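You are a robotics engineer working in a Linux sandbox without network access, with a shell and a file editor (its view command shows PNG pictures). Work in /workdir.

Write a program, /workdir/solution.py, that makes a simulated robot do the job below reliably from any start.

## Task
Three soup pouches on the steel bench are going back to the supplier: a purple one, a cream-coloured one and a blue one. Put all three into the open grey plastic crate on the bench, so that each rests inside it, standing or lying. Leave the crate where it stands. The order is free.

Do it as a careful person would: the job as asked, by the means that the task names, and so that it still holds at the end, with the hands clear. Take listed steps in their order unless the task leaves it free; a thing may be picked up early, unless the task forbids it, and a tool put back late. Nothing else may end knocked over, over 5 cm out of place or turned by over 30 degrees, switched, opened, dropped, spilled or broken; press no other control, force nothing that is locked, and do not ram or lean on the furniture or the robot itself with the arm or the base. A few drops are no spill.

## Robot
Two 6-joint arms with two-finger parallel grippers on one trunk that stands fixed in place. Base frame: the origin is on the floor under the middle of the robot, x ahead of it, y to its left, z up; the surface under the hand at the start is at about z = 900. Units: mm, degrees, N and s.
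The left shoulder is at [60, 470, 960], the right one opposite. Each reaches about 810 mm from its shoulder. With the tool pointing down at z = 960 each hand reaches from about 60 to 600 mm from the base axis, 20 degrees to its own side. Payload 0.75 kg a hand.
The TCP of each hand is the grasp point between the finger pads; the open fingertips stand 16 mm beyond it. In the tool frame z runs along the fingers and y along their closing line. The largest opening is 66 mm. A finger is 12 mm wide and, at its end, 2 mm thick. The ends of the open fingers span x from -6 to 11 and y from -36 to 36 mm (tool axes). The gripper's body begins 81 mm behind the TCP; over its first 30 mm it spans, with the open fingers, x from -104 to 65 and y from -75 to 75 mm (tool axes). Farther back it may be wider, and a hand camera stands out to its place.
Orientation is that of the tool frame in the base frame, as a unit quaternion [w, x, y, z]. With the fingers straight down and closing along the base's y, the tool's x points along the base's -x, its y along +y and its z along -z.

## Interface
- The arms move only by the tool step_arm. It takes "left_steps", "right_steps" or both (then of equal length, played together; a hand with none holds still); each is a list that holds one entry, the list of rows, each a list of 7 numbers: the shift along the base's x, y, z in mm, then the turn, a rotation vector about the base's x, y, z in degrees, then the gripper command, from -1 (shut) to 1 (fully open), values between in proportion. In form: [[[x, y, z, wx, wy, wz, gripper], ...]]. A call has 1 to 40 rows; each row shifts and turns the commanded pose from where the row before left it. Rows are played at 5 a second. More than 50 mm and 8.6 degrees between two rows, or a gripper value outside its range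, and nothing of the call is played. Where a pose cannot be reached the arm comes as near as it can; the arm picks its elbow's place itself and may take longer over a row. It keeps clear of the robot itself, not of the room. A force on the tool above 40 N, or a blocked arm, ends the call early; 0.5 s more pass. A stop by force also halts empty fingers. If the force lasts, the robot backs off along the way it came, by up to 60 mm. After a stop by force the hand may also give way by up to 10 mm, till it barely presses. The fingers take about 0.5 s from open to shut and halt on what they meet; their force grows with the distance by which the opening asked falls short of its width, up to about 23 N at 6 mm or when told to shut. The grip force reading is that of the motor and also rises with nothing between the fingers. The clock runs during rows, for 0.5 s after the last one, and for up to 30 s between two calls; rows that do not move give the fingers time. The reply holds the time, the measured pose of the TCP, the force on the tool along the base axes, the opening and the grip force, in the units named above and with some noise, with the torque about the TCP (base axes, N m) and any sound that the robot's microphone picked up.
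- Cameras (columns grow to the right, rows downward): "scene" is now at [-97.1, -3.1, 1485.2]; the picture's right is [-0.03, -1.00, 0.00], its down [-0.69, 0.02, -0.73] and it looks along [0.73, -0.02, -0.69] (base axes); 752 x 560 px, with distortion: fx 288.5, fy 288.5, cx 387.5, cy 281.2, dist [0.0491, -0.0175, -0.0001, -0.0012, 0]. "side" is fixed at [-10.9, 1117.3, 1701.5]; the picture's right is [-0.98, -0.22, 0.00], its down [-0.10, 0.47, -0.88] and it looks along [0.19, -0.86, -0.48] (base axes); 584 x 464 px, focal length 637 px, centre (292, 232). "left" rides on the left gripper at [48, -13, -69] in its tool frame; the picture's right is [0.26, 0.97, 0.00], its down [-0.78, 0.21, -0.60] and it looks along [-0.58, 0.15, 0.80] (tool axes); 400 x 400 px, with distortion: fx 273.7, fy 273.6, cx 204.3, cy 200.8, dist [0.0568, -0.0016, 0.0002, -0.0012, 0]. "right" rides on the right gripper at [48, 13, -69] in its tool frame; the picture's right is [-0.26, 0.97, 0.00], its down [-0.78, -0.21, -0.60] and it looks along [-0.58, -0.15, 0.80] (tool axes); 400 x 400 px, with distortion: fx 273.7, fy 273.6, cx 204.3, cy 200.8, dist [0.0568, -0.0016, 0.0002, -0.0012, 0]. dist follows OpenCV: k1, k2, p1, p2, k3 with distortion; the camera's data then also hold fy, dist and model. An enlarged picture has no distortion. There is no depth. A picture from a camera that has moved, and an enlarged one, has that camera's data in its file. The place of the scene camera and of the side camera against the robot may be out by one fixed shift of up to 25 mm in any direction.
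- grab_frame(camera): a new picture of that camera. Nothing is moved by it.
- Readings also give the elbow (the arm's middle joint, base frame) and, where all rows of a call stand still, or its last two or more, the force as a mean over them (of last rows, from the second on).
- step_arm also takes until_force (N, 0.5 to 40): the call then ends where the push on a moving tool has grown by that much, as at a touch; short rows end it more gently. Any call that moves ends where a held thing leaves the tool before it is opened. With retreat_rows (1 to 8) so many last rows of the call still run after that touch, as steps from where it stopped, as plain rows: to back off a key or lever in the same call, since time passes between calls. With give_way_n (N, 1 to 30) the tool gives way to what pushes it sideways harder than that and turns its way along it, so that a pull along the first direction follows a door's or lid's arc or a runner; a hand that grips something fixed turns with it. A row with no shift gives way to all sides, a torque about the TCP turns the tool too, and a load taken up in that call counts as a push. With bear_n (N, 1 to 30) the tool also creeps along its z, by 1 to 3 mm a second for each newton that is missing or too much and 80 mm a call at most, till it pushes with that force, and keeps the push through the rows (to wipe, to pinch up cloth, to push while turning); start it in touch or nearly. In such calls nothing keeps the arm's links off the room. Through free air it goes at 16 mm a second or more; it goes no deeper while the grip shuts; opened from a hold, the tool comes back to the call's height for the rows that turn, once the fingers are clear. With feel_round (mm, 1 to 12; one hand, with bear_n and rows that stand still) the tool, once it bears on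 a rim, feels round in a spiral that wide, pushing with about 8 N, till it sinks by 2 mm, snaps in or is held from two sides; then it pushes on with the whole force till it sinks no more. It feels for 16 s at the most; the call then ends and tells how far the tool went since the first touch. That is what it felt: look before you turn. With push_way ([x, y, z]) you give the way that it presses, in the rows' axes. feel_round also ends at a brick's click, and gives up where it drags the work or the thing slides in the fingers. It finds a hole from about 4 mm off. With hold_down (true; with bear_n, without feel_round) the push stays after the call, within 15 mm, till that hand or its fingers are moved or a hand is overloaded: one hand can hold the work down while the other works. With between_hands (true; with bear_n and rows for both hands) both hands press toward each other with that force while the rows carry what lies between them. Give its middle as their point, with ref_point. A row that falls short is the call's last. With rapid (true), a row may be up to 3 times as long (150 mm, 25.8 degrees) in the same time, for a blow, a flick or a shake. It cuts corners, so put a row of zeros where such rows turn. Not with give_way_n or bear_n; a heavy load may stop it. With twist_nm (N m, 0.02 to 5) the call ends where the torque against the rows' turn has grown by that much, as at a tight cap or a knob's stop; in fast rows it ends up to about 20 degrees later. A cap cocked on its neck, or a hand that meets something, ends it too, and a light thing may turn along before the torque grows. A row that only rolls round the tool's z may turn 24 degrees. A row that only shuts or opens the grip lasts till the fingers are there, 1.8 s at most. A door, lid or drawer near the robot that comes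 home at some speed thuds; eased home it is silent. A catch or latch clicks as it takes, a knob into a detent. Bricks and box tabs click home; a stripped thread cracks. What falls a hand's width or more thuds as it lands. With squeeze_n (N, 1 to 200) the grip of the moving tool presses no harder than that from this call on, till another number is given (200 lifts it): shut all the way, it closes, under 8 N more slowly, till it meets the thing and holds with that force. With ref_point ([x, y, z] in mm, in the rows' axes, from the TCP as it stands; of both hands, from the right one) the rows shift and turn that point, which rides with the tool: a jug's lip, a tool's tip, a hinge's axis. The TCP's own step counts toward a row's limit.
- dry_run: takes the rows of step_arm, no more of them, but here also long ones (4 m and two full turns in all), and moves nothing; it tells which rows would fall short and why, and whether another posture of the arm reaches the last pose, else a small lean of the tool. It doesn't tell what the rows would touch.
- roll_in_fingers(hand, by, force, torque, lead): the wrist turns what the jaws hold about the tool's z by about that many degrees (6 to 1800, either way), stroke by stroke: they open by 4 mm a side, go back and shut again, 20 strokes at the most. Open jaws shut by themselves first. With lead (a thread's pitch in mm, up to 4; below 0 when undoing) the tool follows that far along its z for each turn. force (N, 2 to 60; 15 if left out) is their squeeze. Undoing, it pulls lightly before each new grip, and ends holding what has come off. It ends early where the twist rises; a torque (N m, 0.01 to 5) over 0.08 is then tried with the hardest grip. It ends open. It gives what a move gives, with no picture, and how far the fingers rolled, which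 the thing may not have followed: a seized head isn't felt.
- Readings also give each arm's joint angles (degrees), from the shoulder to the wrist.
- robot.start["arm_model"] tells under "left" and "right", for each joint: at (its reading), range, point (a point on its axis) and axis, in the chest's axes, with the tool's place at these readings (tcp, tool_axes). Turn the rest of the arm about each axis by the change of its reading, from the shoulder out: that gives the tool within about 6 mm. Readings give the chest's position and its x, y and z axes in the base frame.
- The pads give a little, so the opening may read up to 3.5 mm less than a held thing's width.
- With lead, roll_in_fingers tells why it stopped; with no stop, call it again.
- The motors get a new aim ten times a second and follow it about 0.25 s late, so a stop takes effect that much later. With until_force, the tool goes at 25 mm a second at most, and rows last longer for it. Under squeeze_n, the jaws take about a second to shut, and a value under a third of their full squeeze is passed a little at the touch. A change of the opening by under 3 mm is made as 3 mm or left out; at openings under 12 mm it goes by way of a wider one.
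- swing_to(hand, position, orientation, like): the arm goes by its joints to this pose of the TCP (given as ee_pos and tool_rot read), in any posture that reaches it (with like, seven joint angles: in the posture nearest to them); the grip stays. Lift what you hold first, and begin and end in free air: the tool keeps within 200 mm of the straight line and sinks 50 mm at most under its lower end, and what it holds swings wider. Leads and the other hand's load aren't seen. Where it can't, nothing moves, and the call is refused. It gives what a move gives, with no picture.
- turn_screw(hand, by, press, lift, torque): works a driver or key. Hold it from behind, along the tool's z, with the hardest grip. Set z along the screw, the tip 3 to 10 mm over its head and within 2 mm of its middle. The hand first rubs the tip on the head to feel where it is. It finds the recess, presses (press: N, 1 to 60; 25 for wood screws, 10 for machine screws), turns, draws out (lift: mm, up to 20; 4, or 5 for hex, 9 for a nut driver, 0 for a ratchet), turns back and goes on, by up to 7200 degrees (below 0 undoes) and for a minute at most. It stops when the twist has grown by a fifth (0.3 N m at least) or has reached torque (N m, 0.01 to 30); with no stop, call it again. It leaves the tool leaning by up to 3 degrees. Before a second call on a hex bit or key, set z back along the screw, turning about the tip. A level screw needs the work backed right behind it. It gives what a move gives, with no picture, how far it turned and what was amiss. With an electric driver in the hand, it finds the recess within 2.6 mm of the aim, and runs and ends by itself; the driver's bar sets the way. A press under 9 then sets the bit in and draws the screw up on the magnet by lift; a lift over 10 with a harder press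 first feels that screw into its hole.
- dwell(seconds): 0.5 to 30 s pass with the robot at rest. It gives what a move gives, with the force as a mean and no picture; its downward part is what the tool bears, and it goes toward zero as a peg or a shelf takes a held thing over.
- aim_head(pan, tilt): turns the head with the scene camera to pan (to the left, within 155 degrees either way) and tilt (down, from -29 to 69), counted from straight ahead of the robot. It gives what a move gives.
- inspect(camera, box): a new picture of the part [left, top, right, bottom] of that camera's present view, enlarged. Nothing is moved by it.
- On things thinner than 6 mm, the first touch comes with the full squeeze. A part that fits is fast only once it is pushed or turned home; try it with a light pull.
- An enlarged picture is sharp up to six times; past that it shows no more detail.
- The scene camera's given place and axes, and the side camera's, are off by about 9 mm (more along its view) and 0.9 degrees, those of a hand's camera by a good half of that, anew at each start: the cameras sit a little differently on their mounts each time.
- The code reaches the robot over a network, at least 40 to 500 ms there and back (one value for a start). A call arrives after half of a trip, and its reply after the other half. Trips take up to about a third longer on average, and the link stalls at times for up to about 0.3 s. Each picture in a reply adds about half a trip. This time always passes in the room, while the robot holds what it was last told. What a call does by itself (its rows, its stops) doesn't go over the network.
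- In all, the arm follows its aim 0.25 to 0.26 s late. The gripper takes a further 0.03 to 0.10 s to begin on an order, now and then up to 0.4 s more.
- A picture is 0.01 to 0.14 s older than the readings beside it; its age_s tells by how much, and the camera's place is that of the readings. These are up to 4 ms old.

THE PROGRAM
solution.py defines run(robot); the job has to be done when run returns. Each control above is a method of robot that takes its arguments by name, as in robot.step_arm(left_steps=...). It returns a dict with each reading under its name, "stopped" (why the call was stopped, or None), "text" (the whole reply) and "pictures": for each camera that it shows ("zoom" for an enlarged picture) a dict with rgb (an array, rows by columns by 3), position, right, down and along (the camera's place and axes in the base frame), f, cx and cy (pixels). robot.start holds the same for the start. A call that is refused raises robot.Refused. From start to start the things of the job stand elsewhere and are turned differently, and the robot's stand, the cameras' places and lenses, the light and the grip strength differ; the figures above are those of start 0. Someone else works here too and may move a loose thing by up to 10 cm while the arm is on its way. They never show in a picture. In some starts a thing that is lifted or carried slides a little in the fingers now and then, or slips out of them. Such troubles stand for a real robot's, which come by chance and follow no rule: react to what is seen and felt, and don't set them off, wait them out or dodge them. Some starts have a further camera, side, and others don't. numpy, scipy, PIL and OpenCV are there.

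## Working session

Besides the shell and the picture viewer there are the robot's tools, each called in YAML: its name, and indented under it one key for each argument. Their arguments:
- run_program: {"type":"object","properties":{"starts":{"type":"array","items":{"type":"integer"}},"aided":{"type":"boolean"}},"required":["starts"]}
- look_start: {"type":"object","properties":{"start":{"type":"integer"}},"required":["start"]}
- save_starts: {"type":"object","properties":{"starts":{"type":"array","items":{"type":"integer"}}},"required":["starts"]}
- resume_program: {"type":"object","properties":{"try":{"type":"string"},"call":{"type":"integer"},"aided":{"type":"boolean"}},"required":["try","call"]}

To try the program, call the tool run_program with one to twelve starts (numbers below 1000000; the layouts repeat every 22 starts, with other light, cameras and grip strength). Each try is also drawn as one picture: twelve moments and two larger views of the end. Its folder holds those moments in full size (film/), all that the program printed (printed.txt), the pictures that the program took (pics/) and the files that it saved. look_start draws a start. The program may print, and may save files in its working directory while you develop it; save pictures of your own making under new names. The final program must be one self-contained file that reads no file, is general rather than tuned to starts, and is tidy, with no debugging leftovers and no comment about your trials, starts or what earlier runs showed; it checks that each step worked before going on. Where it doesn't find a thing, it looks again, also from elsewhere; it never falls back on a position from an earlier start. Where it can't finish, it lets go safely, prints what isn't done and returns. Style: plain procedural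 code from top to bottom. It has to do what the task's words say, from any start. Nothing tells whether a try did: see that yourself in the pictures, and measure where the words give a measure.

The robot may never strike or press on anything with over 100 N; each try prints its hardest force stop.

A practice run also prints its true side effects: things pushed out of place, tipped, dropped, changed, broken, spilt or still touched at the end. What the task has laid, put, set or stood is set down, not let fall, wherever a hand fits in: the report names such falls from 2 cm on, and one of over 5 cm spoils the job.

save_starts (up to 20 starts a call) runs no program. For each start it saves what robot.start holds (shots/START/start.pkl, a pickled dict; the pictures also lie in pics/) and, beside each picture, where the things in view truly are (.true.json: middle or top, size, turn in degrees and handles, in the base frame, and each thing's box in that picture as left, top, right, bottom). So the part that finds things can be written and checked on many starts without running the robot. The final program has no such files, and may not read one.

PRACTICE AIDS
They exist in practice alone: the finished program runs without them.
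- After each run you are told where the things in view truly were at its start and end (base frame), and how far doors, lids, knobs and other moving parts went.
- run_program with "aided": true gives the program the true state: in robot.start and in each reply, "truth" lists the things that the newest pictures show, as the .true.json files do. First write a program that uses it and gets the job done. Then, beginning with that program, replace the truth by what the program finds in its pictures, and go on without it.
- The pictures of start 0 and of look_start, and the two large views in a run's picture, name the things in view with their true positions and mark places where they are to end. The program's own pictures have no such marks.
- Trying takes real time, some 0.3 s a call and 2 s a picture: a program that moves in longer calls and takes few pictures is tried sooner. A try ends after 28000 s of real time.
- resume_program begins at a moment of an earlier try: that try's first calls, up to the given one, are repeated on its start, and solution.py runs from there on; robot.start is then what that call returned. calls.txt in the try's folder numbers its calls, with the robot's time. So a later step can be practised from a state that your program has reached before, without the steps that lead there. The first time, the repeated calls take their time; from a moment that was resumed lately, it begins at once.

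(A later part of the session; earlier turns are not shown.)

```bash
cd /workdir && python3 - <<'E'
import glob
from PIL import Image, ImageDraw
for d in sorted(glob.glob('runs/03[23]_start10*')):
    L=[l.split()[-1] for l in open(d+'/calls.txt')]
    print(d[-4:], ''.join({'step_arm':'.','grab_frame':'G','inspect':'i','aim_head':'H'}.get(x,'?') for x in L))
ds=['runs/032_start1006','runs/032_start1009','runs/033_start1013','runs/033_start1015','runs/033_start1017']
M=Image.new('RGB',(1920,3*450),'white')
for i,d in enumerate(ds):
    t=Image.open(d+'/film.png').convert('RGB').crop((0,0,1280,600)).resize((960,450))
    ImageDraw.Draw(t).text((2,20),d[-4:],fill='red')
    M.paste(t,((i%2)*960,(i//2)*450))
M.save('dev/long033.png')
E
```

```text
1000 ..HGGiii.G...Gi.....Gi............Giii.G.Gi......Gi............Giiii.G...Gi....Gi.............Giiiii
1001 ..HGGiii.G.Gi....Gi..........Giii.G..Gi......Gi............Giiii.G.Gi......Gi............Giiii
1002 ..HGGiii.G..Gi....Gi............Giii.G..Gi......Gi............Giii.G..Gi.....Gi............Giii
1003 ..HGGiii.G...Gi.....Gi...........Giii.G.Gi......Gi...........Giiii.G..Gi.....Gi............Giiii
1004 ..HGGiii.G...Gi.....Gi............Giiii.G.Gi.....Gi..........Giiiii.G...Gi.....Gi............Giiii
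1005 ..HGGiii.G..Gi.....Gi...........Giii.G.Gi......Gi...........Giiii.G.Gi....Gi............Giiii
1006 ..HGGiiiHGi.G..HGi....Gi...........GiiiiiHGii.G.HGi......Gi............Giii.G...Gi.....Gi............Giii
1007 ..HGGiii.G.Gi....Gi..........Giiii.G.Gi......Gi...........Giiii.G...Gi....Gi...........Giiiii
1008 ..HGGiii.G.Gi....Gi............Giiii.G..Gi......Gi...........Giiii.G..Gi....Gi............Giiii
1009 ..HGGiii.G...Gi.....Gi...........Giii.G..Gi.................Giii.G.Gi.....Gi...........Giiii.G.Gi....Gi...........Giiiii
1010 ..HGGiii.G...Gi.....Gi..............Giii.G.Gi.....Gi............Giii.G.Gi....Gi...........Giii
1011 ..HGGiii.G...Gi.....Gi...........Giii.G....Gi....Gi............Giiii.G..Gi.......Gi............Giiii
1012 ..HGGiii.G.Gi....Gi...........Giii.G..Gi....Gi............Giiii.G..Gi....Gi.............Giiii
1013 ..HGGiii.G.Gi.....Gi...........Giii.G....Gi........Giii.G..Gi....Gi.............Giii.G..Gi....Gi...........Giii
1014 ..HGGiii.G..Gi....Gi...........Giii.G.Gi......Gi............Giiii.G.Gi......Gi............Giiii
1015 ..HGGiii.G.Gi....................Giiii.G..Gi.....Gi...........Giii.G.Gi.....Gi.............Giiii.G.Gi.....Gi..........Giiiii
1016 ..HGGiii.G...Gi..............Giii.G.Gi....Gi............Giiii.G..Gi.......Gi...........Giiii.G...Gi.....Gi...........Giiii
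1017 ..HGGiii.G.Gi....Gi............Giii.G.Gi......Gi...........Giiii.G...Gi.................Giiii.G..Gi....Gi............Giiii
1018 ..HGGiii.G.G.Gi....Gi..........Giiii.G...Gi.....Gi...........Giiii.G...Gi.....Gi.............Giiiii
1019 ..HGGiii.G..Gi....Gi...........Giii.G...Gi.....Gi.............Giii.G.Gi....Gi...........Giii
1020 ..HGGiii.G.Gi....Gi...........Giii.G.Gi......Gi...........Giiii.G..Gi......Gi...........Giiiii
1021 ..HGGiii.G...Gi.....Gi...........Giii.G...Gi....Gi............Giiii.G...Gi.....Gi............Giiii
```

View /workdir/dev/long033.png

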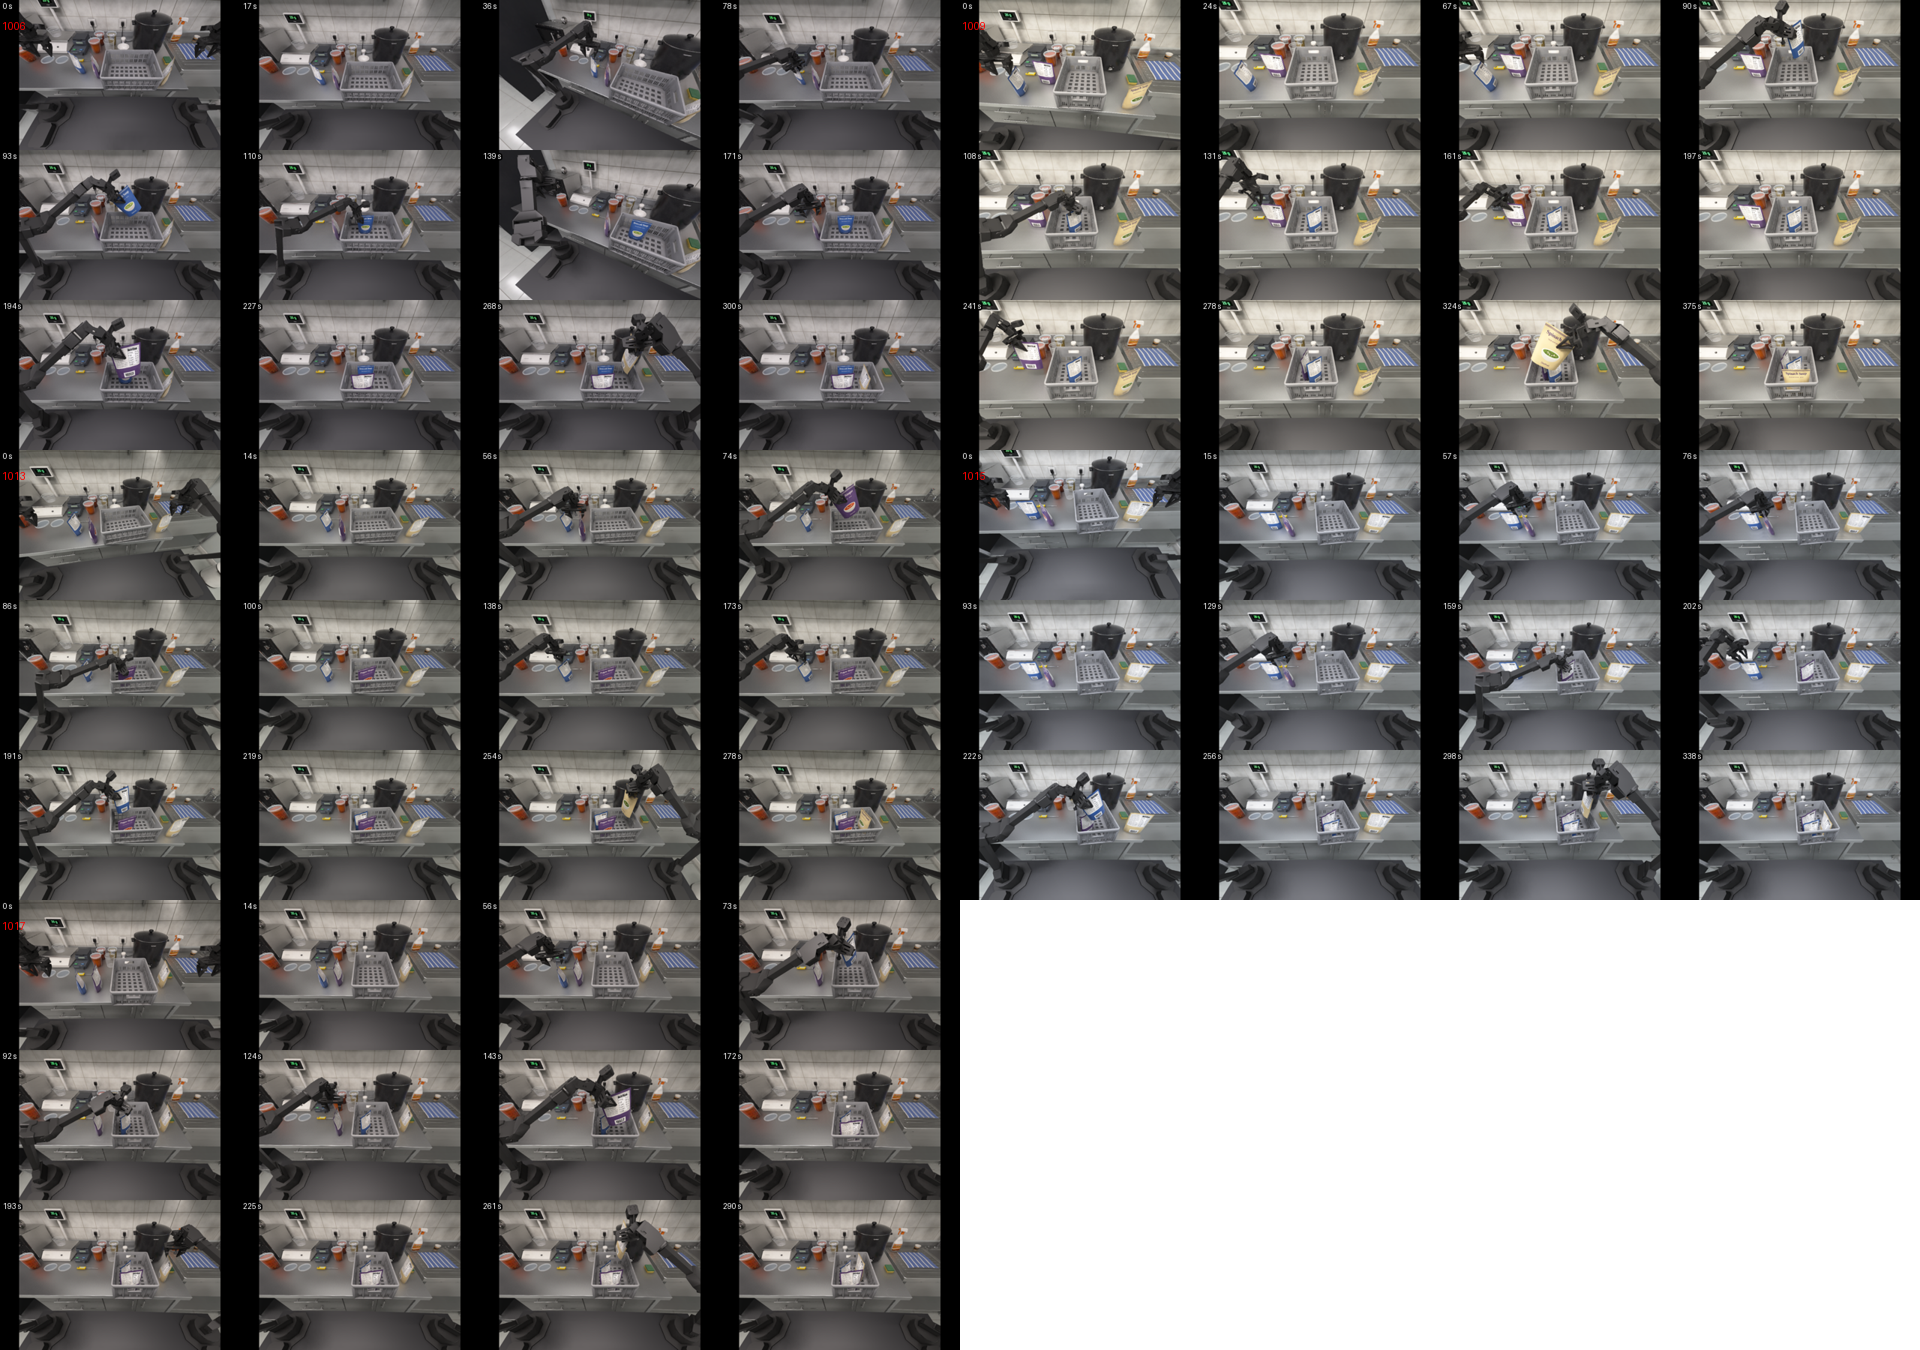

